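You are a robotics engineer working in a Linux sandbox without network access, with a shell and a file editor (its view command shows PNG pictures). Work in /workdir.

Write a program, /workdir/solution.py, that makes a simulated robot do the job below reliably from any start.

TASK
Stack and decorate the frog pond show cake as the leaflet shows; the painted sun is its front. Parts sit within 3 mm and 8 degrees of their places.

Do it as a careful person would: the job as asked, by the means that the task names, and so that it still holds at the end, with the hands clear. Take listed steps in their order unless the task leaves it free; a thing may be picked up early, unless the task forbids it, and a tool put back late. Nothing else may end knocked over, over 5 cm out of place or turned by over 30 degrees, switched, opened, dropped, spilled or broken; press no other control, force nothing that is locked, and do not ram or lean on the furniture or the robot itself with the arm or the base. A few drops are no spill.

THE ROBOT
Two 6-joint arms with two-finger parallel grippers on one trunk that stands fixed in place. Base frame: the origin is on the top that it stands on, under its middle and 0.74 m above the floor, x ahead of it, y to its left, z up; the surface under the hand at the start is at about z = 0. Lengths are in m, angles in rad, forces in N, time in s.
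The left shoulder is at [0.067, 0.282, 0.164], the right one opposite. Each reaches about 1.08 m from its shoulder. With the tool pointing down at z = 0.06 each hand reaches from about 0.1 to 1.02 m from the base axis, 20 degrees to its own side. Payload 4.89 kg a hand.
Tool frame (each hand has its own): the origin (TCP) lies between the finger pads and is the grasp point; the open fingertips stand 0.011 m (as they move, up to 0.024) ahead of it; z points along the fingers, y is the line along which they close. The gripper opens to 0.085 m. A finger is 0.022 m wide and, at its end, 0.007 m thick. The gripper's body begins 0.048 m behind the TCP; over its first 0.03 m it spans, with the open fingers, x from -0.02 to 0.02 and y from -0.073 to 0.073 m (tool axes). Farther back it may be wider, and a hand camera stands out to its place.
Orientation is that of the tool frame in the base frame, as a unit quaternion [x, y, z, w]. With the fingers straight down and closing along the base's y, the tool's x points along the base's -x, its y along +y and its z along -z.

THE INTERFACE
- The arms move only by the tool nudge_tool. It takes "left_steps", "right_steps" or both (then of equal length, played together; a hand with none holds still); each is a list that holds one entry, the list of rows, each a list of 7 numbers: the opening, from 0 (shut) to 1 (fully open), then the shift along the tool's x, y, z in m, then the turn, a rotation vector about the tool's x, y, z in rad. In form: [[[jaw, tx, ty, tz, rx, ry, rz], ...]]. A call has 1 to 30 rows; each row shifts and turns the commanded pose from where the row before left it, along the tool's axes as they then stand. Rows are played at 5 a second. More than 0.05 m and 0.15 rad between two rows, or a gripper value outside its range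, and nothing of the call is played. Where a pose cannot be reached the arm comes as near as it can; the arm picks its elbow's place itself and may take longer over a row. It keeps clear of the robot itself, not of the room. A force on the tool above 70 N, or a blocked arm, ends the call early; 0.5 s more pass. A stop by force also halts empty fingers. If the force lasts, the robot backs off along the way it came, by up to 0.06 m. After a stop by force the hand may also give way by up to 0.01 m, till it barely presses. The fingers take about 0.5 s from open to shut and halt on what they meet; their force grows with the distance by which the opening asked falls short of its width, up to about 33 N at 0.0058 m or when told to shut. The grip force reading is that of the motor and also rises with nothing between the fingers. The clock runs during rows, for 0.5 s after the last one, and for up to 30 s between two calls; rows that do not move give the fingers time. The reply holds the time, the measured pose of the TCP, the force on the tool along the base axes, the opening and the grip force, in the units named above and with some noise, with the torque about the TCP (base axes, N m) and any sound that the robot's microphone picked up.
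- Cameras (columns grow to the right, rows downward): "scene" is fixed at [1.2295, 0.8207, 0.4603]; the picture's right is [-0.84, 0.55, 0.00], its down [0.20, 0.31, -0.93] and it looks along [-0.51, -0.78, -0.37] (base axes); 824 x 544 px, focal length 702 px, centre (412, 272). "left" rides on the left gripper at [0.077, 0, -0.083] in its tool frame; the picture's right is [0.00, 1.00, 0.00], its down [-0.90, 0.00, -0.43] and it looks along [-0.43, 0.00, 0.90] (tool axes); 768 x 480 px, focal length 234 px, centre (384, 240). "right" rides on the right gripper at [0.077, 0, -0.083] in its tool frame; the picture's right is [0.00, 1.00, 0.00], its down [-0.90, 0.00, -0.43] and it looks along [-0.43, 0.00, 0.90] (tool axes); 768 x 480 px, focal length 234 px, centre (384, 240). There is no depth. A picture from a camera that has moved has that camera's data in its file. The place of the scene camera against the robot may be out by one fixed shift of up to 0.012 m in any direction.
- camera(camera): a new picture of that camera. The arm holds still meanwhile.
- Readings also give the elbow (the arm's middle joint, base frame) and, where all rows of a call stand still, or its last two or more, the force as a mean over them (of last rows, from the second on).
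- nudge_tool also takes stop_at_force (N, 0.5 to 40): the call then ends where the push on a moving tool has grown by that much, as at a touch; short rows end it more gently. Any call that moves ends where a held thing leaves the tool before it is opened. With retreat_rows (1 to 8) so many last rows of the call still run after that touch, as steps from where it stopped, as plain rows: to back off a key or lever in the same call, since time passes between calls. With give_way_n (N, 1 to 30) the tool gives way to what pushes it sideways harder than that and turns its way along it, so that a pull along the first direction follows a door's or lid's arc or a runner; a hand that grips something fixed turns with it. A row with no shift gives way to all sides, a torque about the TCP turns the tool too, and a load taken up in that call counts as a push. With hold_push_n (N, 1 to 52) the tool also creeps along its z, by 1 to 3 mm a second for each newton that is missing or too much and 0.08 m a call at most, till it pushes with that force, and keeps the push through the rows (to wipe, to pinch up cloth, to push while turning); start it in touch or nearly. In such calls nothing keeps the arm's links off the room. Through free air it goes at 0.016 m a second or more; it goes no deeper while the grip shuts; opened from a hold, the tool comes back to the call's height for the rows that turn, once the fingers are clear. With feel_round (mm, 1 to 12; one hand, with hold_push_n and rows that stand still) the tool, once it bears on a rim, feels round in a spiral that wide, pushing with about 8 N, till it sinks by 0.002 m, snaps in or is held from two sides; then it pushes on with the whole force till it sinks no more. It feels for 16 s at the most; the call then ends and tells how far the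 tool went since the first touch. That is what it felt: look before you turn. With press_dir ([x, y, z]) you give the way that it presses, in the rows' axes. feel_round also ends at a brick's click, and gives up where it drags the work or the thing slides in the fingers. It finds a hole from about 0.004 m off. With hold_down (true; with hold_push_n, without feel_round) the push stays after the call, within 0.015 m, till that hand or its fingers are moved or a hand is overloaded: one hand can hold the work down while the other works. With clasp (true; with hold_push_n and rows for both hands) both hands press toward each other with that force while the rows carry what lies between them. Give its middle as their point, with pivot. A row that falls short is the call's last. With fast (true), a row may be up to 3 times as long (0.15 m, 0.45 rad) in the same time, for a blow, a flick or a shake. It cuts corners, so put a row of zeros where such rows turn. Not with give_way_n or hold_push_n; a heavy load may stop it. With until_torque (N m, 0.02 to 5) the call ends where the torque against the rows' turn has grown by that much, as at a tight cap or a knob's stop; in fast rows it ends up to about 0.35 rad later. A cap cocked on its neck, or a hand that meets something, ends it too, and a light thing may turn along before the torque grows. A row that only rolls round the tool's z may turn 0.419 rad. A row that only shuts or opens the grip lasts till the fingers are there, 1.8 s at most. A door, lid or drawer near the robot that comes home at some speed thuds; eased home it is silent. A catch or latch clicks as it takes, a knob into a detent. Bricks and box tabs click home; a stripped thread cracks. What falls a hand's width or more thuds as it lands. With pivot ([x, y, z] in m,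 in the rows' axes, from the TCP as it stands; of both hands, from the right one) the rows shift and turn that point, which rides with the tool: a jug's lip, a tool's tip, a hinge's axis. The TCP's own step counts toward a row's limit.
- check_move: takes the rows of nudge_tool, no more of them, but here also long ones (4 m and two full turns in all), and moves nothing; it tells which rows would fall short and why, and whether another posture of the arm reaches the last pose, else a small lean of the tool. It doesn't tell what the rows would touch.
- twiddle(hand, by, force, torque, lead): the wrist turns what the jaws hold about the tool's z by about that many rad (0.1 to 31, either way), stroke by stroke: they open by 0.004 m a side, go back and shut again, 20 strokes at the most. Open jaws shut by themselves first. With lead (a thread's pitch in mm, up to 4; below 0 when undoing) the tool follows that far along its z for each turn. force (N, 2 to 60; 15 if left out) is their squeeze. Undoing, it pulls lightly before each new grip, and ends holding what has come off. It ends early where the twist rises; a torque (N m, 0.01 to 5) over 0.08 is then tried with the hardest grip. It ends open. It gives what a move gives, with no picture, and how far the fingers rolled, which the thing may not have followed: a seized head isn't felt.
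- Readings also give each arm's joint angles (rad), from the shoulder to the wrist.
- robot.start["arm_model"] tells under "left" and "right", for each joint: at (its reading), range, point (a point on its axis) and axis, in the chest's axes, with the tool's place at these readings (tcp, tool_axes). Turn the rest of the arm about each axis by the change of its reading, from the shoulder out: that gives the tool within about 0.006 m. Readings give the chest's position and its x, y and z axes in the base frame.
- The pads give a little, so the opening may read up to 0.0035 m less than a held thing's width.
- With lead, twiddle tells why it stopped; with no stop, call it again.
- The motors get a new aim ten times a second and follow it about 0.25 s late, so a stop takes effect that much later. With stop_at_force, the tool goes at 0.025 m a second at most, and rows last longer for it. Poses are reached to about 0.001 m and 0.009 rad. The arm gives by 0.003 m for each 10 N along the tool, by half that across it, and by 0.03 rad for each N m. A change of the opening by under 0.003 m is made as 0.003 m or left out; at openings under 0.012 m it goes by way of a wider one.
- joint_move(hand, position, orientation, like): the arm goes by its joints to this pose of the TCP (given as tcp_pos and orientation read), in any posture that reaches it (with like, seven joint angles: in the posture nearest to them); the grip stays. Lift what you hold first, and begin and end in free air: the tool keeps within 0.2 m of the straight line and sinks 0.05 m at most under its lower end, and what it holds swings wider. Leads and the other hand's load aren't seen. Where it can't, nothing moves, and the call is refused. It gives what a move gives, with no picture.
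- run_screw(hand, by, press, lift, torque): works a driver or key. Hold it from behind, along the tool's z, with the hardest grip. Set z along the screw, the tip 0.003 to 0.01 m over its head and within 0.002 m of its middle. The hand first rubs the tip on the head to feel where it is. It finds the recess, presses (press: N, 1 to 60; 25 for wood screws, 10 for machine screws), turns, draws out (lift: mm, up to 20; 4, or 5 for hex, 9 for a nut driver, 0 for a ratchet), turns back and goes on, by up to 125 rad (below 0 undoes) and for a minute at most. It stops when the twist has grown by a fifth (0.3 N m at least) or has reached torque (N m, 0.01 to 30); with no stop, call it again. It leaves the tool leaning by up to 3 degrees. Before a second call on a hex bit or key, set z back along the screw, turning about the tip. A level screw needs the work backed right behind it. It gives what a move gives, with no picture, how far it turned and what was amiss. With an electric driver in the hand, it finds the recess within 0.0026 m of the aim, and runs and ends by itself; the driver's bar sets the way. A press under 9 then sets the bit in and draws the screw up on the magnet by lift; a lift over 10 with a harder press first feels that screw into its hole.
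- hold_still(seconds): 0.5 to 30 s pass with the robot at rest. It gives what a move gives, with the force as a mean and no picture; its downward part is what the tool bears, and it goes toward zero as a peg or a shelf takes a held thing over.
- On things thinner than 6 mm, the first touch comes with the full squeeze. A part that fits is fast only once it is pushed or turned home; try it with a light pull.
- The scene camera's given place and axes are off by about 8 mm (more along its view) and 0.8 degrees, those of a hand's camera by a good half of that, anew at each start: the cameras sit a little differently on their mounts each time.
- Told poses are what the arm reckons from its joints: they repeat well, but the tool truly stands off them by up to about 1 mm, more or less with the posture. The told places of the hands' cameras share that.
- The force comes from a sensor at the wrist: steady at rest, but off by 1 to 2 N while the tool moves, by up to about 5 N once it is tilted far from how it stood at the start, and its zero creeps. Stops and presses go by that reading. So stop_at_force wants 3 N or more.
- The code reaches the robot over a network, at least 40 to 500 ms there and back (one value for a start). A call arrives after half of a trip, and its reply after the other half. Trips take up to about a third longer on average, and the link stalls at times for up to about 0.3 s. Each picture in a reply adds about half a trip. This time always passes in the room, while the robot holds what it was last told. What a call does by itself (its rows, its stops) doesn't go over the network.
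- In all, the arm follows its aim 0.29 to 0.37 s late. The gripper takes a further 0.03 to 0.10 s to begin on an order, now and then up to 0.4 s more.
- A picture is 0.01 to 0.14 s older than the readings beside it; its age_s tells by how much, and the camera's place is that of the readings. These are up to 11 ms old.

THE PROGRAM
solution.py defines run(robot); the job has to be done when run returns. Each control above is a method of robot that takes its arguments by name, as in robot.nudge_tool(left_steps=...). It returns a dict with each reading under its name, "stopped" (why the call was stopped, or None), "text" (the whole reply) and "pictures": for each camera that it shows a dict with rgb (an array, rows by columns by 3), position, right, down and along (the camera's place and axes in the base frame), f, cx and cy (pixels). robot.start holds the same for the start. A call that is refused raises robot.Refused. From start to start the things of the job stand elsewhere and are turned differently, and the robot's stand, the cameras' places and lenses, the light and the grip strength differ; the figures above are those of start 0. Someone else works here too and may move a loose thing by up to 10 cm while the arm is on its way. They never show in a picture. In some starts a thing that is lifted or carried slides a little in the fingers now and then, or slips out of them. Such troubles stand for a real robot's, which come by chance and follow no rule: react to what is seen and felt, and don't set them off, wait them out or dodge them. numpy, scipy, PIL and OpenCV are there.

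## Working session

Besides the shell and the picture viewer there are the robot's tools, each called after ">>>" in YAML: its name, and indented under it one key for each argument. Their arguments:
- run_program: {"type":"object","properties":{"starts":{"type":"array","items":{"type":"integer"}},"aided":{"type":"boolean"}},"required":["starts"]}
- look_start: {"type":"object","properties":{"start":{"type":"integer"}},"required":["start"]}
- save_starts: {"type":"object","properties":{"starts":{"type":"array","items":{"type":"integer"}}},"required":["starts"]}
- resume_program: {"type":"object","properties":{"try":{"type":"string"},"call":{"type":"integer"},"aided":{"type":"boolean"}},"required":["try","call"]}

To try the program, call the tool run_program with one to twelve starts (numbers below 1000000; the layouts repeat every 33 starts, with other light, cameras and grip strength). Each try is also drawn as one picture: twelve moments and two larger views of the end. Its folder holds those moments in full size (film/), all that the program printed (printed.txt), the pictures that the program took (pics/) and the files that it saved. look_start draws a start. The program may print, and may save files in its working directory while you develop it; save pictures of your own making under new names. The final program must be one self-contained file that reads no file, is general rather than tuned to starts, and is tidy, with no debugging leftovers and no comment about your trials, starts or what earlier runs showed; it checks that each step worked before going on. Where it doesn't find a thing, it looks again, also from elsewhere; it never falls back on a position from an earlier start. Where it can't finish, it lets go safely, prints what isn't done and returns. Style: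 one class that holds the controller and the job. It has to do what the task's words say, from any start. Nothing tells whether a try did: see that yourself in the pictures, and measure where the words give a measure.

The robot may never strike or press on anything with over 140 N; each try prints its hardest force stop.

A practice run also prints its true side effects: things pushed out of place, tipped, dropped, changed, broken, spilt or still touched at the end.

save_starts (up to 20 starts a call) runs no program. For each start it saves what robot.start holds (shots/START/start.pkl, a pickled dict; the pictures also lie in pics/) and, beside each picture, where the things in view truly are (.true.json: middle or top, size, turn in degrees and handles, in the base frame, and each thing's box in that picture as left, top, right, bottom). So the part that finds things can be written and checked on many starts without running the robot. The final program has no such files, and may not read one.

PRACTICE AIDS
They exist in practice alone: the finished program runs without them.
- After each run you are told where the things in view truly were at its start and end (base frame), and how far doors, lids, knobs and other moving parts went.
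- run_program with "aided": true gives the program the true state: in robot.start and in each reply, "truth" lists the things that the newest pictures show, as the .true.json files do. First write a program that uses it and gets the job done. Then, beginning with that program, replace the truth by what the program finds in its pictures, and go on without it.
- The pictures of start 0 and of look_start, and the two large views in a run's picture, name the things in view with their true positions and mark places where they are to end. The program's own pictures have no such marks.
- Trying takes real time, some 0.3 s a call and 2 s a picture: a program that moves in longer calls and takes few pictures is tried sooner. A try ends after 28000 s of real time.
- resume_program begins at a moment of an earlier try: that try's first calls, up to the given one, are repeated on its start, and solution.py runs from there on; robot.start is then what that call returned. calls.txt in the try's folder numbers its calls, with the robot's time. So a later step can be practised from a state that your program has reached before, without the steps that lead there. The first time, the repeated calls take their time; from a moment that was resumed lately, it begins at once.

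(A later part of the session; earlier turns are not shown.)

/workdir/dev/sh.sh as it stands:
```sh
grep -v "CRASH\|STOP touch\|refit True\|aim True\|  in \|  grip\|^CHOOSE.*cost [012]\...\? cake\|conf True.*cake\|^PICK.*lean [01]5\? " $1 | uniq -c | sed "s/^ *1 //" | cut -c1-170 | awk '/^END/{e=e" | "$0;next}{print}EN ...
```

View /workdir/runs/011_start45/film.png

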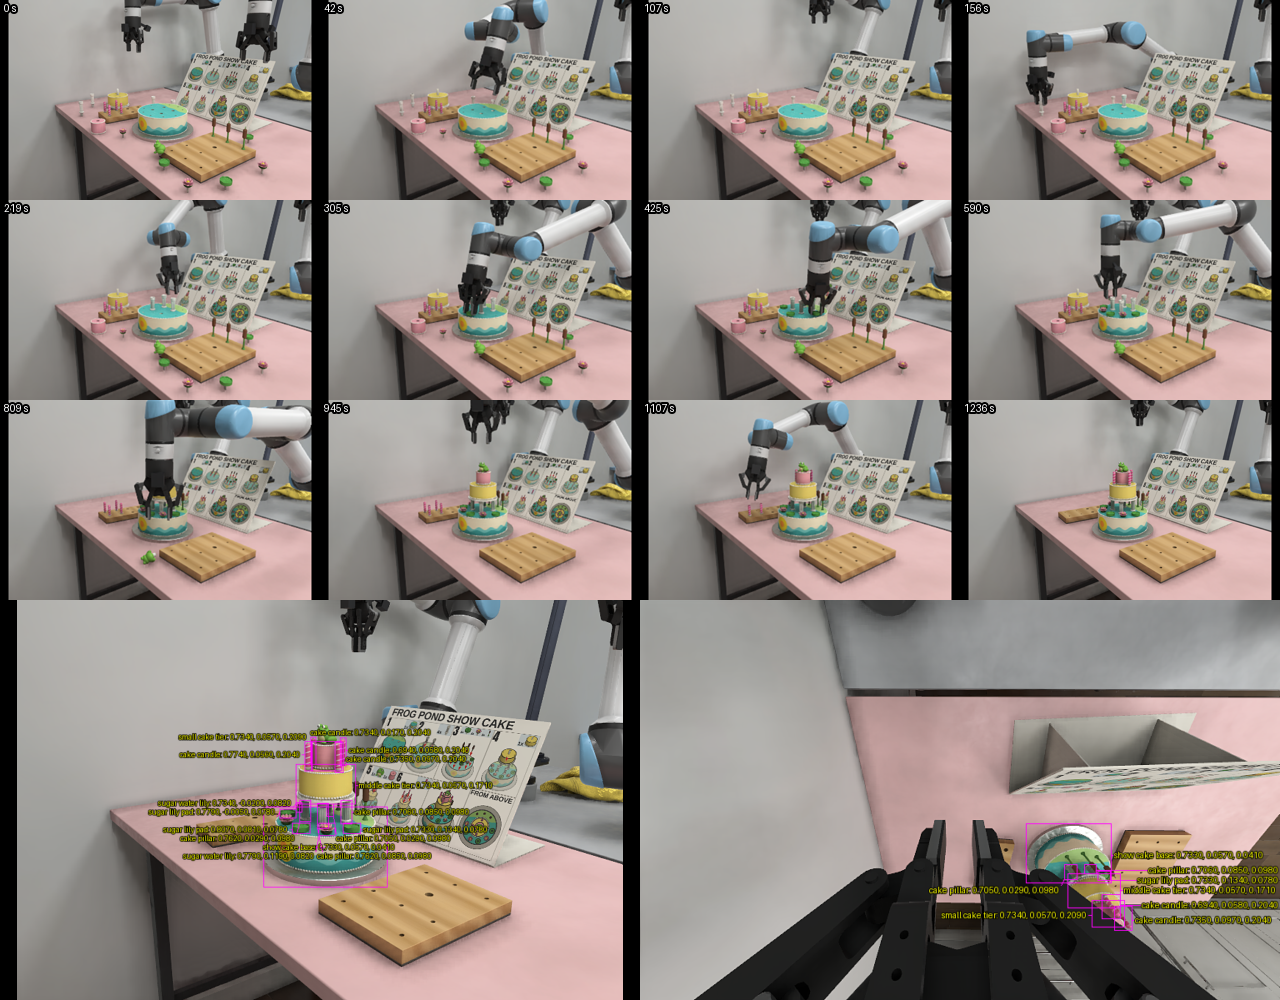

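```bash
cd /workdir/dev; for s in 34 37 40 44; do echo "=== $s"; sh sh.sh ../runs/011_start$s/notes.txt | grep -v "STOP\|^ *File\|^  *[\^~]\|Traceback" | head -40; done
```

```text
=== 34
FORGET 38 pic16 pillar [394.5 114.2   1.7] 0.7
FORGET 42 pic18 water lily [424.5 464.8   0.2] 0.53
FORGET 46 pic20 water lily [683.1 392.2   0.2] 0.48
SEARCH 46 pic20 missing [] t 123
     12 PRINT setback: no lily pad can be found and gripped
    plan = self.choose(self.vacant(sites))
    o = f(self, *a, **k); after(self, o, pre, *a); return o
    raise Setback(f"no {sites[0].kind.name} can be found and gripped")
<run_path>.Setback: no lily pad can be found and gripped

During handling of the above exception, another exception occurred:

    main(b)
    b.build()
    self.fill(sites)
    self.recover()
    self.play(hand, line(tool, away, 0.012) if cramped else [], still=4)
    self.reading = self.robot.nudge_tool(
        **{hand + "_steps": [[[float(value) for value in (jaw, *row)] for row in rows]]}, **options)
    if s.b.reading['time'] > 2100 or len(SETBACKS) > 11: raise RuntimeError('practice cap')
RuntimeError: practice cap

PRINT ^^^^^^^^^^^^^^^^^^^^^^^^^^^^^^^^^^^^^^^^^^^^^^^^^^
    if s.b.reading['time'] > 2100 or len(SETBACKS) > 11: raise RuntimeError('practice cap')
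RuntimeError: practice cap

cpu 155 sim 515.1 calls 193 pics 46

=== 37
FORGET 38 pic16 water lily [978.4 388.8  -0.1] 0.5
SEARCH 38 pic16 missing [] t 106
      2 FORGET 195 pic47 water lily [961.   94.8   0. ] 0.79
PRINT setback: the water lily is not where it was
SEARCH 200 pic49 missing [] t 506
     11 PRINT setback: no water lily can be found and gripped
    plan = self.choose(self.vacant(sites))
    o = f(self, *a, **k); after(self, o, pre, *a); return o
    raise Setback(f"no {sites[0].kind.name} can be found and gripped")
<run_path>.Setback: no water lily can be found and gripped

During handling of the above exception, another exception occurred:

    main(b)
    b.build()
    self.fill(sites)
    self.recover()
    self.play(hand, line(tool, away, 0.012) if cramped else [], still=4)
    self.reading = self.robot.nudge_tool(
        **{hand + "_steps": [[[float(value) for value in (jaw, *row)] for row in rows]]}, **options)
    if s.b.reading['time'] > 2100 or len(SETBACKS) > 11: raise RuntimeError('practice cap')
RuntimeError: practice cap

PRINT ^^^^^^^^^^^^^^^^^^^^^^^^^^^^^^^^^^^^^^^^^^^^^^^^^^
    if s.b.reading['time'] > 2100 or len(SETBACKS) > 11: raise RuntimeError('practice cap')
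RuntimeError: practice cap

cpu 384 sim 861.4 calls 263 pics 60

=== 40
FORGET 38 pic16 water lily [664.8 470.7   0.2] 0.44
SEARCH 38 pic16 missing [] t 103
CHOOSE left lily pad [592.2 480.5  -0.3] 4.0 cost 3.83 cake cpu 50
PICK 119-130 pic34 left lily pad [593.4 479.6   0. ] 0.0 sc 0.86 lean 30 spin 90 gap 29.9 Fz 0.1
CHOOSE right lily pad [779.5 295.9   1.1] 2.3 cost 6.28 cake cpu 76
PICK 141-150 pic38 right lily pad [779.4 296.9   0. ] 0.0 sc 0.72 lean 45 spin 90 gap 29.9 Fz -2.5
     12 PRINT setback: no lily pad can be found and gripped
    plan = self.choose(self.vacant(sites))
    o = f(self, *a, **k); after(self, o, pre, *a); return o
    raise Setback(f"no {sites[0].kind.name} can be found and gripped")
<run_path>.Setback: no lily pad can be found and gripped

During handling of the above exception, another exception occurred:

    main(b)
    b.build()
    self.fill(sites)
    self.recover()
    self.play(hand, line(tool, away, 0.012) if cramped else [], still=4)
    self.reading = self.robot.nudge_tool(
        **{hand + "_steps": [[[float(value) for value in (jaw, *row)] for row in rows]]}, **options)
    if s.b.reading['time'] > 2100 or len(SETBACKS) > 11: raise RuntimeError('practice cap')
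RuntimeError: practice cap

PRINT ^^^^^^^^^^^^^^^^^^^^^^^^^^^^^^^^^^^^^^^^^^^^^^^^^^
    if s.b.reading['time'] > 2100 or len(SETBACKS) > 11: raise RuntimeError('practice cap')
RuntimeError: practice cap

cpu 226 sim 567.5 calls 180 pics 43

=== 44
FORGET 40 pic17 water lily [677.9 466.8  35.2] 0.45
FORGET 44 pic19 water lily [789.4 476.7  -0.1] 0.44
FORGET 48 pic21 water lily [819.1 409.6  -2.1] 0.43
SEARCH 48 pic21 missing [] t 114
      2 FORGET 139 pic39 lily pad [584.3 147.7   0. ] 0.91
PRINT setback: the lily pad is not where it was
FORGET 148 pic43 water lily [678.9 463.3  35.4] 0.49
SEARCH 148 pic43 missing [] t 305
CHOOSE right lily pad [559.2 205.4  27.5] 178.9 cost 18.99 TABLE cpu 103
PICK 148-157 pic45 right lily pad [559.5 205.8  28. ] 180.0 sc 0.76 lean 150 spin 90 gap 6.0 Fz -2.3
CHOOSE right lily pad [628.9 -30.1  28.1] 179.7 cost 18.01 TABLE cpu 166
PICK 163-171 pic48 right lily pad [628.4 -29.9  28. ] 180.0 sc 0.77 lean 150 spin 90 gap 6.0 Fz -1.8
CHOOSE right lily pad [628.8 -30.3  28.1] 179.8 cost 18.01 TABLE cpu 214
PICK 177-188 pic51 right lily pad [628.4 -30.3  28. ] 180.0 sc 0.77 lean 150 spin 90 gap 6.0 Fz -2.0
CHOOSE right lily pad [628.4 -29.8  28.1] 179.6 cost 18.01 TABLE cpu 265
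PICK 196-204 pic54 right lily pad [628.1 -29.8  28. ] 180.0 sc 0.77 lean 150 spin 90 gap 6.0 Fz -1.8
CHOOSE right lily pad [629.  -30.2  28.2] 179.7 cost 18.0 TABLE cpu 316
PICK 210-221 pic57 right lily pad [628.7 -30.2  28. ] 180.0 sc 0.76 lean 150 spin 90 gap 6.0 Fz -2.1
CHOOSE right lily pad [628.6 -30.   28.2] 179.6 cost 18.01 TABLE cpu 367
PICK 227-238 pic60 right lily pad [628.5 -30.   28. ] 180.0 sc 0.77 lean 150 spin 90 gap 6.0 Fz -1.8
CHOOSE right lily pad [628.4 -30.2  28.1] 179.5 cost 18.0 TABLE cpu 406
PICK 244-252 pic63 right lily pad [627.7 -30.4  28. ] 180.0 sc 0.76 lean 150 spin 90 gap 6.0 Fz -2.0
CHOOSE right lily pad [628.6 -30.4  28.4] 179.4 cost 18.01 TABLE cpu 453
PICK 258-269 pic66 right lily pad [628.2 -30.   28. ] 180.0 sc 0.77 lean 150 spin 90 gap 6.0 Fz -2.1
CHOOSE right lily pad [628.8 -30.1  28. ] 179.7 cost 18.01 TABLE cpu 500
PICK 275-286 pic69 right lily pad [628.5 -30.2  28. ] 180.0 sc 0.77 lean 150 spin 90 gap 6.0 Fz -1.9
CHOOSE right lily pad [628.4 -29.8  28. ] 179.5 cost 18.01 TABLE cpu 543
PICK 292-300 pic72 right lily pad [628.  -29.7  28. ] 180.0 sc 0.76 lean 150 spin 90 gap 6.0 Fz -1.8
CHOOSE right lily pad [628.9 -30.7  28.2] 179.8 cost 18.01 TABLE cpu 589
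PICK 306-317 pic75 right lily pad [628.4 -31.   28. ] 180.0 sc 0.77 lean 150 spin 90 gap 6.0 Fz -1.9
CHOOSE right lily pad [629.1 -30.2  28.2] 179.9 cost 18.01 TABLE cpu 630
PICK 323-334 pic78 right lily pad [628.5 -30.3  28. ] 180.0 sc 0.77 lean 150 spin 90 gap 6.0 Fz -1.5
CHOOSE right lily pad [628.9 -28.9  28.4] 179.7 cost 18.01 TABLE cpu 672
PICK 340-349 pic81 right lily pad [628.5 -28.3  28. ] 180.0 sc 0.76 lean 150 spin 90 gap 6.0 Fz -2.0
CHOOSE right lily pad [628.9 -29.1  27.9] 179.9 cost 18.01 TABLE cpu 716
PICK 355-363 pic84 right lily pad [628.4 -29.   28. ] 180.0 sc 0.76 lean 150 spin 90 gap 6.0 Fz -2.1
CHOOSE right lily pad [629.3 -30.2  27.9] 179.7 cost 18.01 TABLE cpu 760
PICK 369-380 pic87 right lily pad [628.6 -30.   28. ] 180.0 sc 0.77 lean 150 spin 90 gap 6.0 Fz -2.7
CHOOSE right lily pad [628.6 -29.8  28. ] 179.5 cost 18.01 TABLE cpu 804
PICK 386-395 pic90 right lily pad [628.  -29.9  28. ] 180.0 sc 0.76 lean 150 spin 90 gap 6.0 Fz -2.0
```

```bash
cd /workdir/dev; cat src/30_models.py
```

```text
# ---------------------------------------------------------------- the things of the job

# A colour is a box in (log red/green, log blue/green, brightness), each taken against the
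# table's pink, with the softness of its edges.
COLOURS = {
    "green": ((-9, -0.28), (-9, -0.22), (0.0, 9), 0.20),
    "magenta": ((0.15, 0.5), (-0.01, 0.25), (0.08, 9), 0.10),
    "crimson": ((0.33, 9), (0.16, 9), (-1, 9), 0.12),
    "white": ((-0.42, -0.055), (-0.13, 0.14), (0.0, 9), 0.06),
    "brown": ((0.11, 9), (-9, -0.09), (0.0, 0.62), 0.08),
    "teal": ((-9, -0.5), (-0.13, 0.12), (0.3, 9), 0.05),
    "yellow": ((-0.26, -0.02), (-9, -0.28), (0.4, 9), 0.05),
    "rose": ((0.075, 9), (-0.01, 9), (0.0, 9), 0.05),
    "pond": ((-9, -0.24), (-9, 9), (0.3, 9), 0.05),
    "wood": ((-0.06, 0.16), (-9, -0.17), (0.4, 9), 0.03),
    "table": ((-0.07, 0.09), (-0.07, 0.07), (0.3, 9), 0.02),
}
ALL_COLOURS = tuple(COLOURS)


def holes_round(radius, degrees, bore, height=0.0):
    """Holes on a circle, each as (x, y, z, radius)."""
    return [(*(radius * level(np.radians(angle)) + Z * height), bore) for angle in degrees]


NARROW_BORE, WIDE_BORE = 0.0032, 0.0062

# The cake's frame lies in its top, with y toward the bank and the sun at -y.
CAKE_TOP, CAKE_RADIUS, DRUM_RADIUS = 0.082, 0.096, 0.121
BANK = holes_round(0.068, range(38, 143, 26), 0.03)
PILLAR_HOLES = holes_round(0.0396, (45, 135, 225, 315), WIDE_BORE)
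PAD_HOLES = holes_round(0.077, (0, 216, 288), NARROW_BORE)
LILY_HOLES = holes_round(0.077, (180, 252, 324), NARROW_BORE)
BULRUSH_HOLES = holes_round(0.077, (90, 58, 122), NARROW_BORE)
CAKE_HOLES = PILLAR_HOLES + PAD_HOLES + LILY_HOLES + BULRUSH_HOLES
PILLAR_TOPS = holes_round(0.0396, (45, 135, 225, 315), 0.0052, 0.050)
TIER_HOLES = holes_round(0.040, (0, 90, 180, 270), NARROW_BORE, 0.062)
CANDLE_HOLES = holes_round(0.040, (0, 90, 180, 270), NARROW_BORE, 0.104)
FROG_HOLE = (0, 0, 0.150, WIDE_BORE)
DOWEL_TOP = (0, 0, 0.135)
LEAFLET_SIZE, LEAFLET_LEAN = (0.424, 0.306), np.radians(30)
BOARDS = [
    Record(half=(0.119, 0.089), height=0.024,
           holes=[(x, y, 0, NARROW_BORE) for x in (-0.093, 0.031, 0.093) for y in (-0.062, 0, 0.062)]
           + [(-0.031, 0, 0, WIDE_BORE)]),
    Record(half=(0.104, 0.049), height=0.028,
           holes=[(x, y, 0, WIDE_BORE if x < 0 else NARROW_BORE)
                  for x in (-0.081, -0.027, 0.027, 0.081) for y in (-0.027, 0.027)])]


def turned(colour, *profile, share=1.0):
    """A convex turned shape from (radius, height) pairs in mm."""
    return np.vstack([ring(radius, height) for radius, height in profile]) * MM, colour, share


def egg(colour, middle, radii, share=1.0):
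    """An ellipsoid, in mm."""
    ball = np.vstack([ring(np.cos(a), np.sin(a), 14) for a in np.linspace(-1.4, 1.4, 8)])
    return (ball * radii + middle) * MM, colour, share


def peg(radius, length):
    return turned("white", (radius * 0.6, 0), (radius, 3.5), (radius, length))


def handle_of(width, height, depth):
    """A place to grip a part: its width, its height on the part and how far the fingertips go past it, in mm."""
    return Record(width=width * MM, height=height * MM, depth=depth * MM)


PEG_HANDLE = handle_of(6, 5.5, 6)
SPINS = np.radians(np.arange(0, 360, 15))


def kind(name, colours, shapes, hull, sure=0.6, **more):
    """A kind of part: its look, its hull as cylinders (radius, from, to) in mm, and a likeness that leaves no doubt."""
    hull = np.array(hull) * MM
    points = np.vstack([shape[0] for shape in shapes])
    ends = np.cumsum([0] + [len(shape[0]) for shape in shapes])
    middle = Z * hull[:, 2].max() / 2
    skin = np.vstack([ring(radius, height, 8 + int(radius / MM)) for radius, low, high in hull
                      for height in np.linspace(low, high, 2 + int((high - low) / 0.008))])
    return Record(name=name, colours=colours, shapes=shapes, hull=hull, points=points, middle=middle,
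                  balls=np.column_stack([skin, np.zeros(len(skin))]),
                  spans=[slice(*span) for span in zip(ends, ends[1:])],
                  middles=np.array([shape[0].mean(0) for shape in shapes]),
                  radius=np.linalg.norm(points - middle, axis=1).max(), height=hull[:, 2].max(),
                  sure=sure, likeness=0.75 * sure,
                  **{"round": True, "signs": colours[:1], "doubt": 0.06, "bore": NARROW_BORE, **more})


PILLAR = kind(
    "pillar", ("white",),
    [turned("white", (3, 0), (4.7, 3.5), (4.7, 18)), turned("white", (10.3, 18), (10.3, 21.7)),
     turned("white", (6.2, 21.7), (6.2, 58.4)), turned("white", (9.5, 58.4), (9.5, 68.2))],
    [(6, 0, 18), (10.5, 18, 22), (7.5, 22, 56), (10, 56, 68)], seen_at=36 * MM, lying=(90,),
    sure=0.72, handle=handle_of(20.4, 62, 10), peg=18 * MM, bore=WIDE_BORE)
PAD = kind(
    "lily pad", ("green", "white"),
    [peg(3, 18), turned("green", (10, 18), (14.6, 20.3), (15.2, 28.2))],
    [(3, 0, 18), (15.5, 18, 28)], seen_at=23 * MM, lying=(57, 90, 180),
    sure=0.68, handle=handle_of(30.6, 24, 3.4), peg=18 * MM)
LILY = kind(
    "water lily", ("magenta", "green", "white"),
    [peg(2.6, 18), turned("green", (5.3, 18), (10.9, 23.2), (10.9, 24)),
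     turned("magenta", (8.6, 23.4), (11.8, 25.9), (11.8, 27.7)),
     turned("magenta", (7, 27.7), (10.5, 32.5)), egg(None, (0, 0, 31.1), (5.6, 5.6, 1))],
    [(3, 0, 18), (14, 18, 35)], seen_at=27 * MM, lying=(65, 90, 180),
    sure=0.55, signs=("magenta", "green"), handle=handle_of(28, 26, 5), peg=18 * MM)
BULRUSH = kind(
    "bulrush", ("brown", "green"),
    [turned(None, (1.8, 0), (3, 3.5), (3, 16)), turned("green", (4.7, 16), (4.7, 17.9), (1.5, 24)),
     turned("green", (1.5, 24), (1.5, 52.8)), turned("brown", (3, 52.8), (5.5, 56.4), (5.5, 79.3), (3, 82.9)),
     turned("green", (1.2, 82.9), (0.7, 90.1))],
    [(3, 0, 16), (6, 16, 22), (3, 22, 52), (6, 52, 82), (1.5, 82, 91)], seen_at=67 * MM, lying=(90,),
    sure=0.42, handle=handle_of(12.5, 68, 12), peg=16 * MM)
CANDLE = kind(
    "candle", ("crimson",),
    [peg(3, 16), turned("white", (6.5, 16), (7, 20.4)), turned("crimson", (4.1, 20.4), (4.1, 59.5), share=0.85)],
    [(3, 0, 16), (7, 16, 21), (5, 21, 62)], seen_at=40 * MM, lying=(92,),
    sure=0.42, handle=handle_of(10.1, 52, 10), peg=16 * MM)
FROG = kind(
    "frog", ("green",),
    [peg(6, 14), egg("green", (0, 4.1, 25.6), (15.2, 13.9, 8.9)), egg("green", (0, -5.5, 33.8), (14, 11.2, 7.8))]
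    + [shape for side in (-1, 1) for shape in (
        egg("green", (side * 7.5, -6.2, 43.2), 3.9), egg("white", (side * 7.5, -10.8, 43.5), 2.2),
        egg("green", (side * 12.7, 4.2, 18.9), (5.1, 10.6, 5.8)), egg("green", (side * 9.8, -11.6, 15), (4.5, 4.5, 3)))],
    [(6, 0, 12), (19, 12, 34), (15, 34, 48)], seen_at=28 * MM, lying=(75,),
    handle=handle_of(35.3, 26, 8), peg=12 * MM, bore=WIDE_BORE, round=False)
MIDDLE_TIER = kind(
    "middle tier", ("yellow",),
    [turned("white", (56, 8), (56, 11.7)), turned("yellow", (50.4, 11.7), (50.4, 59.5), share=0.5),
     turned("white", (49.8, 59.5), (49.8, 61.4)), turned("yellow", (48.2, 61.4), (48.2, 62)),
     turned("white", (5.5, 62), (5.5, 93.5))],
    [(46, 0, 8), (56, 8, 15), (52, 15, 63), (6, 63, 93)], seen_at=58 * MM, lying=(),
    handle=handle_of(12, 80, 11), peg=8 * MM, bore=None, doubt=1)
SMALL_TIER = kind(
    "small tier", ("rose",),
    [turned("white", (26.5, 0), (26.5, 5)), turned("rose", (24.9, 5), (24.9, 43.8)),
     turned("white", (27.2, 43.8), (27.2, 45.3)), turned("rose", (23.8, 45.3), (23.8, 46))],
    [(27, 0, 46)], seen_at=34 * MM, lying=(90,),
    handle=handle_of(53.5, 30, 10), peg=31 * MM, bore=None, doubt=0.1)
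STOCK = [(MIDDLE_TIER, 1), (SMALL_TIER, 1), (BULRUSH, 3), (CANDLE, 4), (PILLAR, 4),
         (LILY, 3), (PAD, 3), (FROG, 1)]


def hull_of(part_kind, frame):
    colours = {shape[1] for shape in part_kind.shapes if shape[1]}
    if colours & {"magenta", "rose", "crimson"}:
        colours |= {"magenta", "rose"}
    colours.add("teal")
    return [solid(frame @ pose(Z * (low + high) / 2), (radius, (high - low) / 2), tuple(colours))
            for radius, low, high in part_kind.hull]


def upright(frame):
    return frame[2, 2] > 0.9


def spun(frame, angle):
    return frame @ pose(rotation=turn(Z * angle))


HOVER, LIFT, LAY_HEIGHT, PICK_GAP, RELEASE_GAP = 0.04, 0.04, 0.004, 0.012, 0.007

# Each grip is (effort, lean of the part in the hand, slide along the pads, share of the full depth).
GRIPS = sorted((1.2 * min(lean ** 2, 1.2 * abs(lean)) + 30 * abs(slide) + 1.2 * (1 - share), lean, slide, share)
               for lean in np.radians(np.arange(-180, 180, 15))
               for slide in (0, -0.006, 0.006) for share in (1, 0.6, 0.3))


def grip_on(handle, lean, slide, share):
    """A part's frame in the tool's, for one of the grips."""
    point = (slide, 0, tip_reach(handle.width) - share * handle.depth)
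    return pose(point, turn(Y * lean) @ pointing_down(0)) @ pose(-Z * handle.height)


def grip_spins(part):
    """The turns about its axis at which a part may be taken: a lying one only with level fingers."""
    x, y, z = part.frame[2, :3]
    return SPINS if abs(z) > 0.9 else np.array([0, np.pi]) - np.arctan2(y, x)


def standoff(part_kind, in_hand):
    """How far short of home a pegged part is let go, so that the fingertips stay off the surface."""
    tips = carry(inverse(in_hand), [(x, 0, tip_reach(part_kind.handle.width)) for x in (-0.011, 0.011)])
    return max(0, part_kind.peg + 2.5 * MM - tips[:, 2].min()) if part_kind.bore else 0


def site_for(part_kind, base, mouth, marks, spins=SPINS):
    """A place for a part on a base. Its foot enters at the point `mouth`; the holes `marks` show the way."""
    return Record(kind=part_kind, base=base, seat=pose(np.array(mouth[:3]) - Z * part_kind.peg), marks=marks,
                  spins=spins, depth=part_kind.peg, handle=part_kind.handle, filled=False)


def seats_of(sites):
    """All frames that a part may take in some sites, each with its site."""
    return [(site, spun(site.base.frame @ site.seat, spin)) for site in sites for spin in site.spins]


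def release_pose(site, seat, in_hand):
    """The tool's pose for letting go of a part in a seat."""
    return shifted(seat, Z * (standoff(site.kind, in_hand) if site.depth else 0)) @ inverse(in_hand)


def hover_pose(site, seat, in_hand):
    return shifted(seat, Z * (site.depth + HOVER)) @ inverse(in_hand)


def sits_in(part, site):
    """Whether a part is in its place in a site."""
    off = inverse(site.base.frame @ site.seat) @ part.frame
    return (np.linalg.norm(carry(off, Z * part.kind.seen_at) - Z * part.kind.seen_at) < 3 * MM
            and angle_between(Z, off[:3, 2]) < 0.1 and (part.kind.round or abs(heading(off)) < 0.09))


PECKS = [np.zeros(3)] + [point for radius, count in ((0.0017, 6), (0.0033, 12)) for point in ring(radius, 0, count)]
```

```bash
cd /workdir/dev; cat > sh2.sh <<'E'
# notes from a given line pattern on, compact
sed -n "/$2/,\$p" $1 | sed 's/  call [0-9]* STOP stopped in row [0-9]* (.* hand): the force on the tool changed.*/T/' | grep -v "^ *File\|^  *[\^~]\|Traceback\|^    [a-z*]\|^$\|During\|run_path\|refit True" | uniq -c | sed "s/^ *1 //" | cut -c1-140 | awk '/T$/{printf "%s;", $1=="T"?"T":$1"T"; next}{print}' | head -${3:-70}
E
for s in 35 36; do echo "=== $s"; sh sh2.sh ../runs/011_start$s/notes.txt "CHOOSE.*middle"; done
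```

```text
=== 35
CHOOSE right middle tier [ 731.2 -349.7   -1.5] 7.4 cost 0.15 cake cpu 202
PICK 351-363 pic79 right middle tier [ 733. -343.    0.] 0.0 sc 0.93 lean 15 spin 45 gap 12.2 Fz -1.1
  aim True [-0.2  0.4  0.1]
  grip pic81 [-0.  -0.3 -0.2] [ 0.1  0.  -0. ] sc 0.86
  in [0.2 0.6 0.5] F [-1.2 -0.4  2.8] calls 6
  conf True pic82 0.9 [0. 0. 0.] cake t 974
CHOOSE right small tier [ 899.1 -261.     0.3] 1.4 cost 0.16 cake cpu 205
PICK 376-387 pic84 right small tier [ 899.4 -261.8    0. ] 0.0 sc 0.95 lean 15 spin 120 gap 53.1 Fz -0.5
  grip pic85 [0.4 0.2 1.6] [-0.  0.  0.] sc 0.96
  aim True [0.2 0.  0. ]
  in [-0.1 -0.4 -1.5] F [-0.7 -0.3  3.6] calls 6
  conf True pic86 0.81 [ 0.  0. -0.] cake t 1022
CHOOSE left frog [647.1 361.6  -0.3] 10.0 cost 0.29 cake cpu 209
PICK 398-410 pic88 left frog [650.7 357.4   0. ] 0.0 sc 0.96 lean 0 spin -90 gap 35.5 Fz -0.8
  grip pic89 [-0.   0.6  2. ] [ 0.  -0.   0.9] sc 0.94
  aim True [ 0.7 -0.4  0. ]
  in [-0.  -0.5 -2. ] F [-0.5  0.5  2.6] calls 7
  conf True pic90 0.95 [ 0.  -0.1 -2.1] cake t 1077
CHOOSE right candle [ 875.9 -186.1   11.5] 1.3 cost 0.31 cake cpu 215
PICK 422-431 pic92 right candle [ 877.6 -185.7    8.8] 0.0 sc 0.72 lean 0 spin 90 gap 9.9 Fz -0.5
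  grip pic93 [ 0.   0.  -0.4] [-0. -0. -0.] sc 0.74
  aim True [-0.6  0.4 -0. ]
  in [-0.4 -0.  -0. ] F [-0.4 -0.2  2.4] calls 6
  conf True pic94 0.66 [0. 0. 0.] cake t 1128
CHOOSE right candle [ 821.9 -186.1   11.4] 1.1 cost 0.75 cake cpu 223
PICK 442-453 pic96 right candle [ 823.4 -186.3    8.8] 0.0 sc 0.72 lean 15 spin 90 gap 9.9 Fz -0.3
  grip pic97 [-0.3  0.1  1.2] [-0.  0. -0.] sc 0.7
  aim True [-0.6 -0.3 -0. ]
5T;  grip pic98 [ 0.4 -0.1 -1.6] [0. 0. 0.] sc 0.67
  in [-0.5 -1.  -1.9] F [-0.6 -0.1  4.2] calls 38
  conf True pic99 0.6 [-0. -0.  0.] cake t 1236
CHOOSE right candle [ 876.2 -132.5   11.2] 0.6 cost 1.76 cake cpu 230
PICK 496-507 pic101 right candle [ 877.8 -131.5    8.8] 0.0 sc 0.69 lean 15 spin 90 gap 9.9 Fz 0.2
  grip pic102 [-0.4  0.2 -1.3] [-0.  0.  0.] sc 0.71
  aim True [-0.3  0.3  0. ]
  grip pic103 [0. 0. 0.] [0. 0. 0.] sc 0.71
  in [1.8 0.  1.3] F [ 0.  -0.7  4.8] calls 12
  conf True pic106 0.73 [-0.1 -0.   3.9] cake t 1305
CHOOSE right candle [ 822.1 -132.2   11.3] 0.9 cost 2.23 cake cpu 239
PICK 528-539 pic108 right candle [ 823.8 -131.4    8.8] 0.0 sc 0.69 lean 15 spin 90 gap 9.9 Fz 0.2
  grip pic109 [-0.4  0.3 -1.6] [-0. -0.  0.] sc 0.71
  aim True [0.1 0.1 0. ]
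T;PRINT setback: the part bears too early
  grip pic110 [ 0.  -0.2  0. ] [ 0.  0. -0.] sc 0.71
  aim True [ 2.3 -0.2  0. ]
T;PRINT setback: the part bears too early
  grip pic111 [ 0. -0.  0.] [-0. -0.  0.] sc 0.71
  aim True [-0.1 -0.  -0. ]
T;PRINT setback: the part bears too early
  grip pic112 [ 0.1 -0.   0.5] [ 0.  0. -0.] sc 0.72
  aim True [ 0.1 -0.1 -0. ]
2T;  grip pic113 [0.  0.1 0.1] [-0. -0.  0.] sc 0.73
  in [0.6 1.  1.1] F [ 1.4 -3.2  5.3] calls 16
  conf True pic114 0.69 [0.  0.4 2.6] BOARD t 1422
CHOOSE right candle [ 822.5 -132.4   11.4] 0.0 cost 2.2 cake cpu 253
PICK 584-594 pic116 right candle [ 823.5 -130.4    8.8] 0.0 sc 0.69 lean 15 spin 90 gap 9.9 Fz -0.3
  grip pic117 [-0.3 -0.  -1. ] [-0.  0.  0.] sc 0.72
  aim True [0.1 0.1 0. ]
19T;PRINT setback: the hole was not found
  grip pic118 [-0.1  0.  -0.2] [-0.  0.  0.] sc 0.72
  aim True [-2.9  0.3 -0. ]
T;PRINT setback: the part bears too early
  grip pic119 [-0.   0.1 -0.1] [-0. -0.  0.] sc 0.71
  aim True [ 0.4 -0.1  0. ]
T;PRINT setback: the part bears too early
  grip pic120 [ 0.1 -0.1  0.4] [ 0. -0. -0.] sc 0.72
  aim True [-0.1 -0.   0. ]
14T;PRINT setback: the hole was not found
T;FORGET 831 pic120 candle [ 824.4 -130.6   21.6] 0.72
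SEARCH 835 pic122 missing [] t 1874
=== 36
CHOOSE right middle tier [ 548.1 -224.3    0.1] 0.5 cost 0.15 cake cpu 219
PICK 721-731 pic98 right middle tier [ 548.4 -225.7    0. ] 0.0 sc 0.94 lean 15 spin 105 gap 11.9 Fz -1.7
  aim True [-0.5  0.3 -0.1]
  grip pic100 [ 0. -0.  0.] [-0. -0.  0.] sc 0.86
  in [-0.2  0.2  0.5] F [-2.4 -2.5  2.6] calls 6
  conf True pic101 0.9 [ 0.  0. -0.] cake t 1573
CHOOSE right small tier [ 756.  -286.6   -0.1] 0.4 cost 0.13 cake cpu 222
PICK 744-754 pic103 right small tier [ 756.1 -286.6    0. ] 0.0 sc 0.95 lean 15 spin 105 gap 54.1 Fz -0.4
  grip pic104 [ 0.3 -0.1  1. ] [ 0.  0. -0.] sc 0.95
  aim True [-0.3 -0.4  0. ]
  in [ 0.   0.4 -0.8] F [-2.8 -2.   6.6] calls 7
  conf True pic105 0.73 [ 0.  0. -0.] cake t 1619
CHOOSE left frog [959.  385.6  14.7] 86.7 cost 13.06 TABLE cpu 226
PICK 766-778 pic107 left frog [958.5 384.   18.6] 92.8 sc 0.7 lean 105 spin 165 gap 34.3 Fz -0.3
  aim True [0. 0. 0.]
CHOOSE left frog [902.3 456.5  15.8] 74.9 cost 4.35 BOARD cpu 234
PICK 784-795 pic110 left frog [903.6 461.1  11.9] 87.5 sc 0.71 lean 45 spin 166 gap 34.3 Fz 0.5
  grip pic111 [-1.3 -1.8 -1.4] [5.3 0.  5.2] sc 0.64
  aim True [-0.4 -1.  -0.1]
19T;PRINT setback: the hole was not found
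  grip pic112 [-0.3  0.2  0.1] [-0.4 -0.  -0.5] sc 0.64
  aim True [0.3 0.1 0.1]
19T;PRINT setback: the hole was not found
  grip pic113 [0.3 0.4 0.2] [-1.2 -0.  -0.8] sc 0.63
  aim True [-0.2  0.1 -0.1]
13T;        **{hand + "_steps": [[[float(value) for value in (jaw, *row)] for row in rows]]}, **options)
RuntimeError: practice cap
PRINT ^^^^^^^^^^^^^^^^^^^^^^^^^^^^^^^^^^^^^^^^^^^^^^^^^^
RuntimeError: practice cap
cpu 241 sim 2100.2 calls 1056 pics 115
```

```bash
cd /workdir/dev; cat lg.py; cat vu.py; cat src/40_vision.py | sed -n 1,247p
```

```text
from core import *
import core,pickle,glob,json,os,sys,time
from PIL import Image
from vu import sheet
np.set_printoptions(precision=4,suppress=True,linewidth=200)
KINDS={k.name:k for k,_ in STOCK}
class Fake:
    def __init__(s,st,pic): s.start=st['reading'];s.pic=pic
    def camera(s,camera): return {'pictures':{camera:s.pic}}
class Run:
    def __init__(s,name):
        s.dir=sorted(glob.glob(f'/workdir/runs/{name}'))[-1];s.L=pickle.load(open(s.dir+'/log.pkl','rb'))
        s.files=sorted((f for f in glob.glob(s.dir+'/pics/*.png') if not os.path.basename(f).startswith('000_')),key=lambda f:int(os.path.basename(f).split('_')[0]))
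    def builder(s,i=-1,pic=None):
        st=pickle.loads(pickle.dumps(s.L[i]['state']));b=CakeBuilder(Fake(st,pic))
        for k in('opening','mount','offset','cake','table','leaflet','boards'): setattr(b,k,st[k])
        if isinstance(b.leaflet,np.ndarray): b.leaflet=Record(frame=b.leaflet,doubt=0.002)
        b.parts=[Record(**{**p,'kind':KINDS[p['kind']]}) for p in st['parts']]
        b.held={h:None if j is None else b.parts[j] for h,j in st['held'].items()}
        return b
    def rgb(s,i): return np.array(Image.open(s.files[i]).convert('RGB'))
    def view(s,i):
        e=s.L[i];pic=dict(e['pic'],rgb=s.rgb(i));b=s.builder(i,pic);f=s.L[-1]['state'];b.mount,b.offset=f['mount'],f['offset']
        v=b.look(e['hand']) if e['hand']!='scene' else view_of(pic);v.rgb=pic['rgb'];v.hand=e['hand']
        if e['hand']!='scene': v.tool=b.tool(e['hand'])
        return v
def outline(v,parts=(),bodies=(),k=2):
    im=cv2.resize(v.rgb,None,fx=k,fy=k,interpolation=cv2.INTER_CUBIC)
    def poly(P,c):
        if ((P-v.frame[:3,3])@v.frame[:3,2]).min()<0.02: return
        px=(project(v,P)+.5)*k-.5;cv2.polylines(im,[cv2.convexHull((np.clip(px,-3000,3000)*8).astype(np.int32))],True,c,1,cv2.LINE_AA,3)
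    for p in parts:
        for sh in p.kind.shapes: poly(carry(p.frame,sh[0]),(0,0,255))
    for b in bodies:
        h=b.half;poly(carry(b.frame,np.vstack([ring(h[0],-h[1]),ring(h[0],h[1])]) if len(h)==2 else h*(2*np.indices((2,2,2)).reshape(3,-1).T-1)),(255,0,0))
    return im
def crop(v,pt,size=0.05,parts=(),px=300):
    c=project(v,pt);r=size*v.f/np.linalg.norm(pt-v.frame[:3,3]);k=px/(2*r)
    w=Record(frame=v.frame,f=v.f*k,centre=(v.centre-c)*k+px/2)
    w.rgb=cv2.warpAffine(v.rgb,np.array([[k,0,px/2-k*c[0]],[0,k,px/2-k*c[1]]]),(px,px),flags=cv2.INTER_CUBIC)
    return outline(w,parts,k=1)
def deg(f): return round(np.degrees(angle_between(Z,f[:3,2])),1)
def tri(obs):
    A=np.zeros((3,3));b=np.zeros(3)
    for v,px in obs:
        d=sight(v,np.array(px,float));M=np.eye(3)-np.outer(d,d);A+=M;b+=M@v.frame[:3,3]
    return np.linalg.solve(A,b)
def panel(v,p,bodies,floor=-1,px=192):
    m=carry(p.frame,p.kind.middle);w=window_on(v,m,p.kind.radius+8*MM,p.kind.colours,bodies)
    warp=lens(v)@v.frame[:3,:3].T@w.frame[:3,:3]@np.linalg.inv(lens(w))
    rgb=cv2.warpPerspective(v.rgb,warp,(192,192),flags=cv2.INTER_CUBIC|cv2.WARP_INVERSE_MAP);rgb=(255*(rgb/255.)**0.7).astype(np.uint8)
    def c(a): a=np.dstack([a,np.zeros((WINDOW,WINDOW,3))])[...,:3];return cv2.resize((a*200).astype(np.uint8)+(50*(1-w.counts.min(2)))[...,None].astype(np.uint8),(192,192),interpolation=cv2.INTER_LINEAR)
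    return cv2.resize(np.vstack([rgb,c(w.seen),c(drawn(w,p.kind,p.frame,floor))]),(px,3*px))
import pickle,numpy as np,cv2
from PIL import Image,ImageDraw
def sheet(ims,name,cols=2,labels=None):
    h=max(i.shape[0] for i in ims);w=max(i.shape[1] for i in ims)
    rows=(len(ims)+cols-1)//cols
    W=np.zeros((rows*h,cols*w,3),np.uint8)
    for k,i in enumerate(ims):
        i=np.ascontiguousarray(i if i.ndim==3 else np.dstack([i]*3)).copy()
        if labels: cv2.putText(i,str(labels[k]),(3,14),0,0.5,(255,0,0),1,cv2.LINE_AA)
        W[k//cols*h:k//cols*h+i.shape[0],k%cols*w:k%cols*w+i.shape[1]]=i
    Image.fromarray(W).save('/workdir/v/'+name+'.png')
def zoom(im,x0,y0,x1,y1,k):
    return cv2.resize(im[y0:y1,x0:x1],None,fx=k,fy=k,interpolation=cv2.INTER_CUBIC)
from scipy.spatial.transform import Rotation as Rot
def ray(P,u,v): return P['along']+P['right']*(u-P['cx'])/P['f']+P['down']*(v-P['cy'])/P['f']
def proj(P,X):
    d=X-P['position']; z=d@P['along']; return np.stack([P['cx']+P['f']*(d@P['right'])/z,P['cy']+P['f']*(d@P['down'])/z],-1)
def tri(obs):
    A=np.zeros((3,3));b=np.zeros(3)
    for P,u,v in obs:
        d=ray(P,u,v);d/=np.linalg.norm(d);M=np.eye(3)-np.outer(d,d);A+=M;b+=M@P['position']
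    return np.linalg.solve(A,b)
def fix(P,x):
    R=np.stack([P['right'],P['down'],P['along']],1);U,_,V=np.linalg.svd(R);R=U@V
    R2=R@Rot.from_rotvec(x[3:6]).as_matrix();Q=dict(P)
    Q.update(position=P['position']+R@x[:3],right=R2[:,0],down=R2[:,1],along=R2[:,2])
    if len(x)>6: Q['f']=P['f']*(1+x[6])
    return Q
def warp(P,c,ex,ey,w,h,res):
    gx=np.arange(-w,w+1e-9,res);gy=np.arange(-h,h+1e-9,res)
    X=c+gx[None,:,None]*ex+gy[:,None,None]*ey
    uv=proj(P,X).astype(np.float32)-0.5
    return cv2.remap(P['rgb'],uv[...,0],uv[...,1],cv2.INTER_CUBIC),X
def grid(P,c,ex,ey,w,h,res,step=0.005,gain=1,off=(0,0)):
    im,X=warp(P,c+off[0]*ex+off[1]*ey,ex,ey,w,h,res)
    im=(255*(im/255.)**(1/gain)).astype(np.uint8);o=im.copy()
    for k in range(-60,61):
        x=int(round((k*step+w-off[0])/res));y=int(round((k*step+h-off[1])/res))
        cv2.line(o,(x,0),(x,9999),(0,0,255),1);cv2.line(o,(0,y),(9999,y),(0,0,255),1)
    im=(0.75*im+0.25*o).astype(np.uint8)
    for k in range(-60,61,2):
        x=int(round((k*step+w-off[0])/res));y=int(round((k*step+h-off[1])/res))
        cv2.putText(im,'%g'%round(k*step*1e3,1),(x-6,im.shape[0]-3),0,0.35,(0,0,255),1,cv2.LINE_AA);cv2.putText(im,'%g'%round(-k*step*1e3,1),(0,y+3),0,0.35,(0,0,255),1,cv2.LINE_AA)
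    return im
def side(P,c,w,h,res,**k):
    d=np.array(c)-P['position'];d[2]=0;d/=np.linalg.norm(d)
    return grid(P,np.array(c),np.array([d[1],-d[0],0]),np.array([0,0,-1.]),w,h,res,**k)
# ---------------------------------------------------------------- pictures

def chroma_of(rgb):
    image = rgb.astype(np.float32) + 4
    return np.dstack([np.log(image[..., 0] / image[..., 1]), np.log(image[..., 2] / image[..., 1]),
                      image[..., 1]])


def tint_of(rgb):
    """The colour of the pink table in a picture."""
    colour = chroma_of(cv2.blur(rgb, (5, 5))[::3, ::3]).reshape(-1, 3)
    pink = (np.abs(colour[:, 0] - 0.24) < 0.16) & (np.abs(colour[:, 1]) < 0.18) & (colour[:, 2] > 90)
    return np.median(colour[pink], 0) if pink.sum() > 300 else np.array([0.2, 0.0, 170.0])


def view_of(picture):
    """A picture with its camera, and its colours taken against the table's."""
    left, _, right = np.linalg.svd(np.column_stack([picture[axis] for axis in ("right", "down", "along")]))
    frame = pose(picture["position"], left @ right)
    tint, colour = tint_of(picture["rgb"]), chroma_of(picture["rgb"])
    colour[..., :2] -= tint[:2]
    colour[..., 2] /= tint[2]
    return Record(told=frame, frame=frame, f=picture["f"], centre=np.array([picture["cx"], picture["cy"]]) - 0.5,
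                  colour=colour, free=np.ones(colour.shape[:2], np.uint8),
                  unclipped=(picture["rgb"][..., 0] < 252).astype(np.uint8))


def matte(colour, name):
    """How far each pixel is of a colour, from 0 to 1."""
    *limits, soft = COLOURS[name]
    result = np.ones(colour.shape[:-1], np.float32)
    for channel, (low, high) in enumerate(limits):
        inside = np.minimum(colour[..., channel] - low, high - colour[..., channel])
        result *= np.clip(inside / soft + 0.5, 0, 1)
    return result


def project(view, points):
    local = (points - view.frame[:3, 3]) @ view.frame[:3, :3]
    return view.centre + view.f * local[..., :2] / np.maximum(local[..., 2:], 0.01)


def sight(view, pixel):
    """The direction in which a pixel looks."""
    return unit(view.frame[:3, :3] @ np.append((pixel - view.centre) / view.f, 1))


def shows(view, point, reach=0.0):
    """Whether a point, or one within reach of it, lies in the picture and clear of the gripper."""
    points = point + reach * np.array([(0, 0, 0), (1, 0, 0), (-1, 0, 0), (0, 1, 0), (0, -1, 0)]) @ view.frame[:3, :3].T
    return ndimage.map_coordinates(view.free, project(view, points)[:, ::-1].T, order=0).any()


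def paint(image, pixels, value):
    """Fill the convex hull of some pixel positions."""
    hull = cv2.convexHull((np.clip(pixels, -30000, 30000) * 8).round().astype(np.int32))
    cv2.fillConvexPoly(image, hull, value, cv2.LINE_8, 3)


def plan_view(view, frame, half, step):
    """A view resampled on a frame's xy plane: colours, where they are valid, and the points."""
    xs, ys = (np.arange(-size, size + step / 2, step) for size in half)
    points = carry(frame, np.dstack([*np.meshgrid(xs, ys), np.zeros((len(ys), len(xs)))]))
    pixels = project(view, points).astype(np.float32)
    colour = cv2.remap(view.colour, pixels, None, cv2.INTER_LINEAR)
    return colour, cv2.remap(view.free, pixels, None, cv2.INTER_NEAREST) > 0, points


def opened(mask, size):
    disc = cv2.getStructuringElement(cv2.MORPH_ELLIPSE, (size, size))
    return cv2.morphologyEx(mask.astype(np.uint8), cv2.MORPH_OPEN, disc) > 0


def regions(mask):
    """The connected regions of a mask, largest first."""
    labels, count = ndimage.label(mask)
    sizes = np.bincount(labels.ravel(), minlength=count + 1)[1:]
    return (labels == 1 + index for index in np.argsort(-sizes))


def rectangle(points):
    """Least rectangle round points on a level: its frame, with x the long way, and half sizes."""
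    (x, y), sizes, degrees = cv2.minAreaRect(points[:, :2].astype(np.float32) / MM)
    yaw = np.radians(degrees) + (np.pi / 2 if sizes[0] < sizes[1] else 0)
    return pose((x * MM, y * MM, points[0, 2]), turn(Z * yaw)), np.sort(sizes)[::-1] * MM / 2


def find_hole(view, frame, hole, search):
    """The pixel at the middle of a dark hole that is expected at a place in a frame, or None."""
    *place, bore = hole
    size, step = bore + search + 2 * MM, 0.3 * MM
    colour, valid, points = plan_view(view, frame @ pose(place), (size, size), step)
    bright = colour[..., 2]
    if not valid.all():
        return None
    ground = np.percentile(bright, 75)
    best = None
    for region in regions(bright < 0.66 * ground):
        share = region.sum() * step ** 2 / (np.pi * bore ** 2)
        if share < 0.45:
            break
        wide = cv2.dilate(region.astype(np.uint8), np.ones((9, 9))) > 0
        rim = (cv2.dilate(wide.astype(np.uint8), np.ones((3, 3))) > 0) & ~wide
        spread = np.linalg.eigvalsh(np.cov(np.argwhere(region).T))
        touches = region[[0, -1]].any() or region[:, [0, -1]].any()
        if share > 1.5 or touches or spread[1] > 1.5 * spread[0] or bright[rim].min() < 0.72 * ground:
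            continue
        weight = wide * np.clip((0.84 - bright / np.median(bright[rim])) / 0.3, 0, 1)
        middle = np.tensordot(weight, points, 2) / weight.sum()
        off = np.linalg.norm(middle - carry(frame, place))
        if best is None or off < best[0]:
            best = off, middle
    return None if best is None else project(view, best[1])


def moved_level(frame, change):
    """A frame shifted by three numbers and turned about the vertical by a fourth."""
    return pose(frame[:3, 3] + change[:3], turn(Z * change[3]) @ frame[:3, :3])


def spot_holes(views, frame, holes, search):
    """The holes of a pattern that views show, each as (view, point in the pattern, pixel)."""
    found = [(view, np.array(hole[:3]), find_hole(view, frame, hole, search))
             for view in views for hole in holes]
    return [item for item in found if item[2] is not None]


def hole_misses(found, frame):
    return np.concatenate([project(view, carry(frame, point)) - pixel for view, point, pixel in found])


def fit_holes(views, frame, holes, searches=(0.004, 0.002), leeway=(0.05, 0.05, 0.02, 0.5)):
    """Fit a level pattern of holes to views: its frame and the holes that agree with it."""
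    start, found = frame, []
    for search in searches:
        found = spot_holes(views, frame, holes, search)
        if not found:
            return start, []
        fit = least_squares(
            lambda amounts: np.append(hole_misses(found, moved_level(start, amounts * leeway)), 0.2 * amounts),
            np.zeros(4), loss="soft_l1", f_scale=0.5)
        frame = moved_level(start, fit.x * leeway)
    return frame, [item for item in found if np.linalg.norm(hole_misses([item], frame)) < 1.5]


def fit_mount(found, frame):
    """A camera's error on its mount, a pattern's frame and the miss, from holes seen in several views."""
    def misses(change):
        for view, _, _ in found:
            view.frame = view.told @ pose(change[4:7], turn(change[7:]))
        return np.append(hole_misses(found, moved_level(frame, change)), 30 * change[4:])

    change = np.zeros(10)
    for scale in (3, 0.3):
        change = least_squares(misses, change, loss="cauchy", f_scale=scale, x_scale=0.001).x
    return pose(change[4:7], turn(change[7:])), moved_level(frame, change), np.percentile(np.abs(misses(change)), 80)


def find_cake(view):
    """The cake's rough frame from the colours of its top, or None."""
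    step = 0.003
    colour, valid, points = plan_view(view, pose((0.75, 0, CAKE_TOP)), (0.4, 0.45), step)
    top = (matte(colour, "pond") > 0.5) & valid
    size = 2 * int(0.09 / step) + 1
    disc = cv2.getStructuringElement(cv2.MORPH_ELLIPSE, (size, size)).astype(np.float32)
    cover, water = (cv2.filter2D(mask.astype(np.float32), -1, disc / disc.sum(), borderType=cv2.BORDER_CONSTANT)
                    for mask in (top, top & (matte(colour, "teal") > 0.5)))
    cover *= water > 0.6 * water.max()
    if cover.max() < 0.25:
        return None
    middle = points[np.unravel_index(cover.argmax(), cover.shape)]
    inside = np.linalg.norm(points - middle, axis=-1) < CAKE_RADIUS
    bank = opened(top & inside & (colour[..., 1] < -0.17) & (colour[..., 0] > -0.5), 3)
    if not bank.any():
        return None
    back = points[next(regions(bank))].mean(0) - middle
    return pose(middle, turn(Z * (np.arctan2(back[1], back[0]) - np.pi / 2)))


def cake_in(view, yaw=None, holes=CAKE_HOLES):
    """The cake's frame by the holes in one view, and those holes; its turn may be given roughly."""
    frame = find_cake(view)
    if frame is None:
        return None, []
    yaws = heading(frame) + np.radians((0, -10, 10, -20, 20, -30, 30, -40, 40)) if yaw is None else [yaw]
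    return max((fit_holes([view], pose(frame[:3, 3], turn(Z * yaw)), holes, (0.009, 0.003)) for yaw in yaws),
               key=lambda fit: len(fit[1]))


def table_plan(views, name, height=0.0, step=0.003):
    """Where views show a colour on a level, where they show anything, and the points."""
    votes = seen = 0
    for view in views:
        colour, valid, points = plan_view(view, pose((0.7, 0, height)), (0.55, 0.9), step)
        votes, seen = votes + valid * matte(colour, name), seen + valid
    return votes / np.maximum(seen, 1), seen > 0, points


def find_table(views):
    """The table's frame, with x along it toward the left, and its half sizes; or None."""
    share, _, points = table_plan(views, "table")
    region = next(regions(opened(share > 0.4, 5)), None)
    if region is None:
        return None
    frame, half = rectangle(points[region])
    return (frame if frame[1, 0] > 0 else frame @ pose(rotation=turn(Z * np.pi))), half


def find_leaflet(view, table, half, cake):
    """The frame at the middle of the leaflet's foot, with x toward the reader, and its doubt; or None."""
    colour, valid, points = plan_view(view, pose(cake[:3, 3] * (1, 1, 0) - 0.27 * X), (0.16, 0.4), 0.002)
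    on_table = np.abs(carry(inverse(table), points)[..., 0]) < half[0] - 0.02
    off_cake = np.linalg.norm((points - cake[:3, 3])[..., :2], axis=-1) > 0.135
    paper = valid & on_table & off_cake & (matte(colour, "table") < 0.5)
    plain = ndimage.binary_fill_holes(paper & (np.abs(colour[..., 1]) < 0.2))
    region = next(regions(ndimage.binary_opening(plain, np.ones((11, 11)))), None)
    if region is None:
        return None
    columns = np.flatnonzero(region.any(1))
    front = np.array([points[row, np.flatnonzero(region[row])[-1], :2] for row in columns])
    best = np.zeros(len(front), bool)
    for first in range(0, len(front) - 60, 8):
        along = unit(front[first + 60] - front[first])
        near = np.abs((front - front[first]) @ (along[1], -along[0])) < 0.003
        best = max(best, near, key=np.sum)
    if best.sum() < 100:
        return None
    foot = front[best]
    slope, offset = np.polyfit(foot[:, 1], foot[:, 0], 1)
    doubt = abs(np.ptp(foot[:, 1]) * np.hypot(1, slope) - LEAFLET_SIZE[0]) / 2
    y = (foot[:, 1].min() + foot[:, 1].max()) / 2
    return Record(frame=pose((offset + slope * y, y, 0), turn(-Z * np.arctan(slope))), doubt=doubt) if doubt < 0.05 else None


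def find_board(views, board):
    """The frame in the top of a wooden board, or None."""
    share, _, points = table_plan(views, "wood", board.height)
    for region in regions(opened(ndimage.binary_closing(share > 0.5, iterations=2), 5)):
        frame, half = rectangle(points[region])
        if np.abs(half - board.half).max() < 0.015:
            fits = [fit_holes(views, frame @ pose(rotation=turn(Z * yaw)), board.holes, (0.008, 0.003))
                    for yaw in (0, np.pi)]
            fitted, found = max(fits, key=lambda fit: len(fit[1]))
            return fitted if len(found) >= 4 else frame
    return None
```

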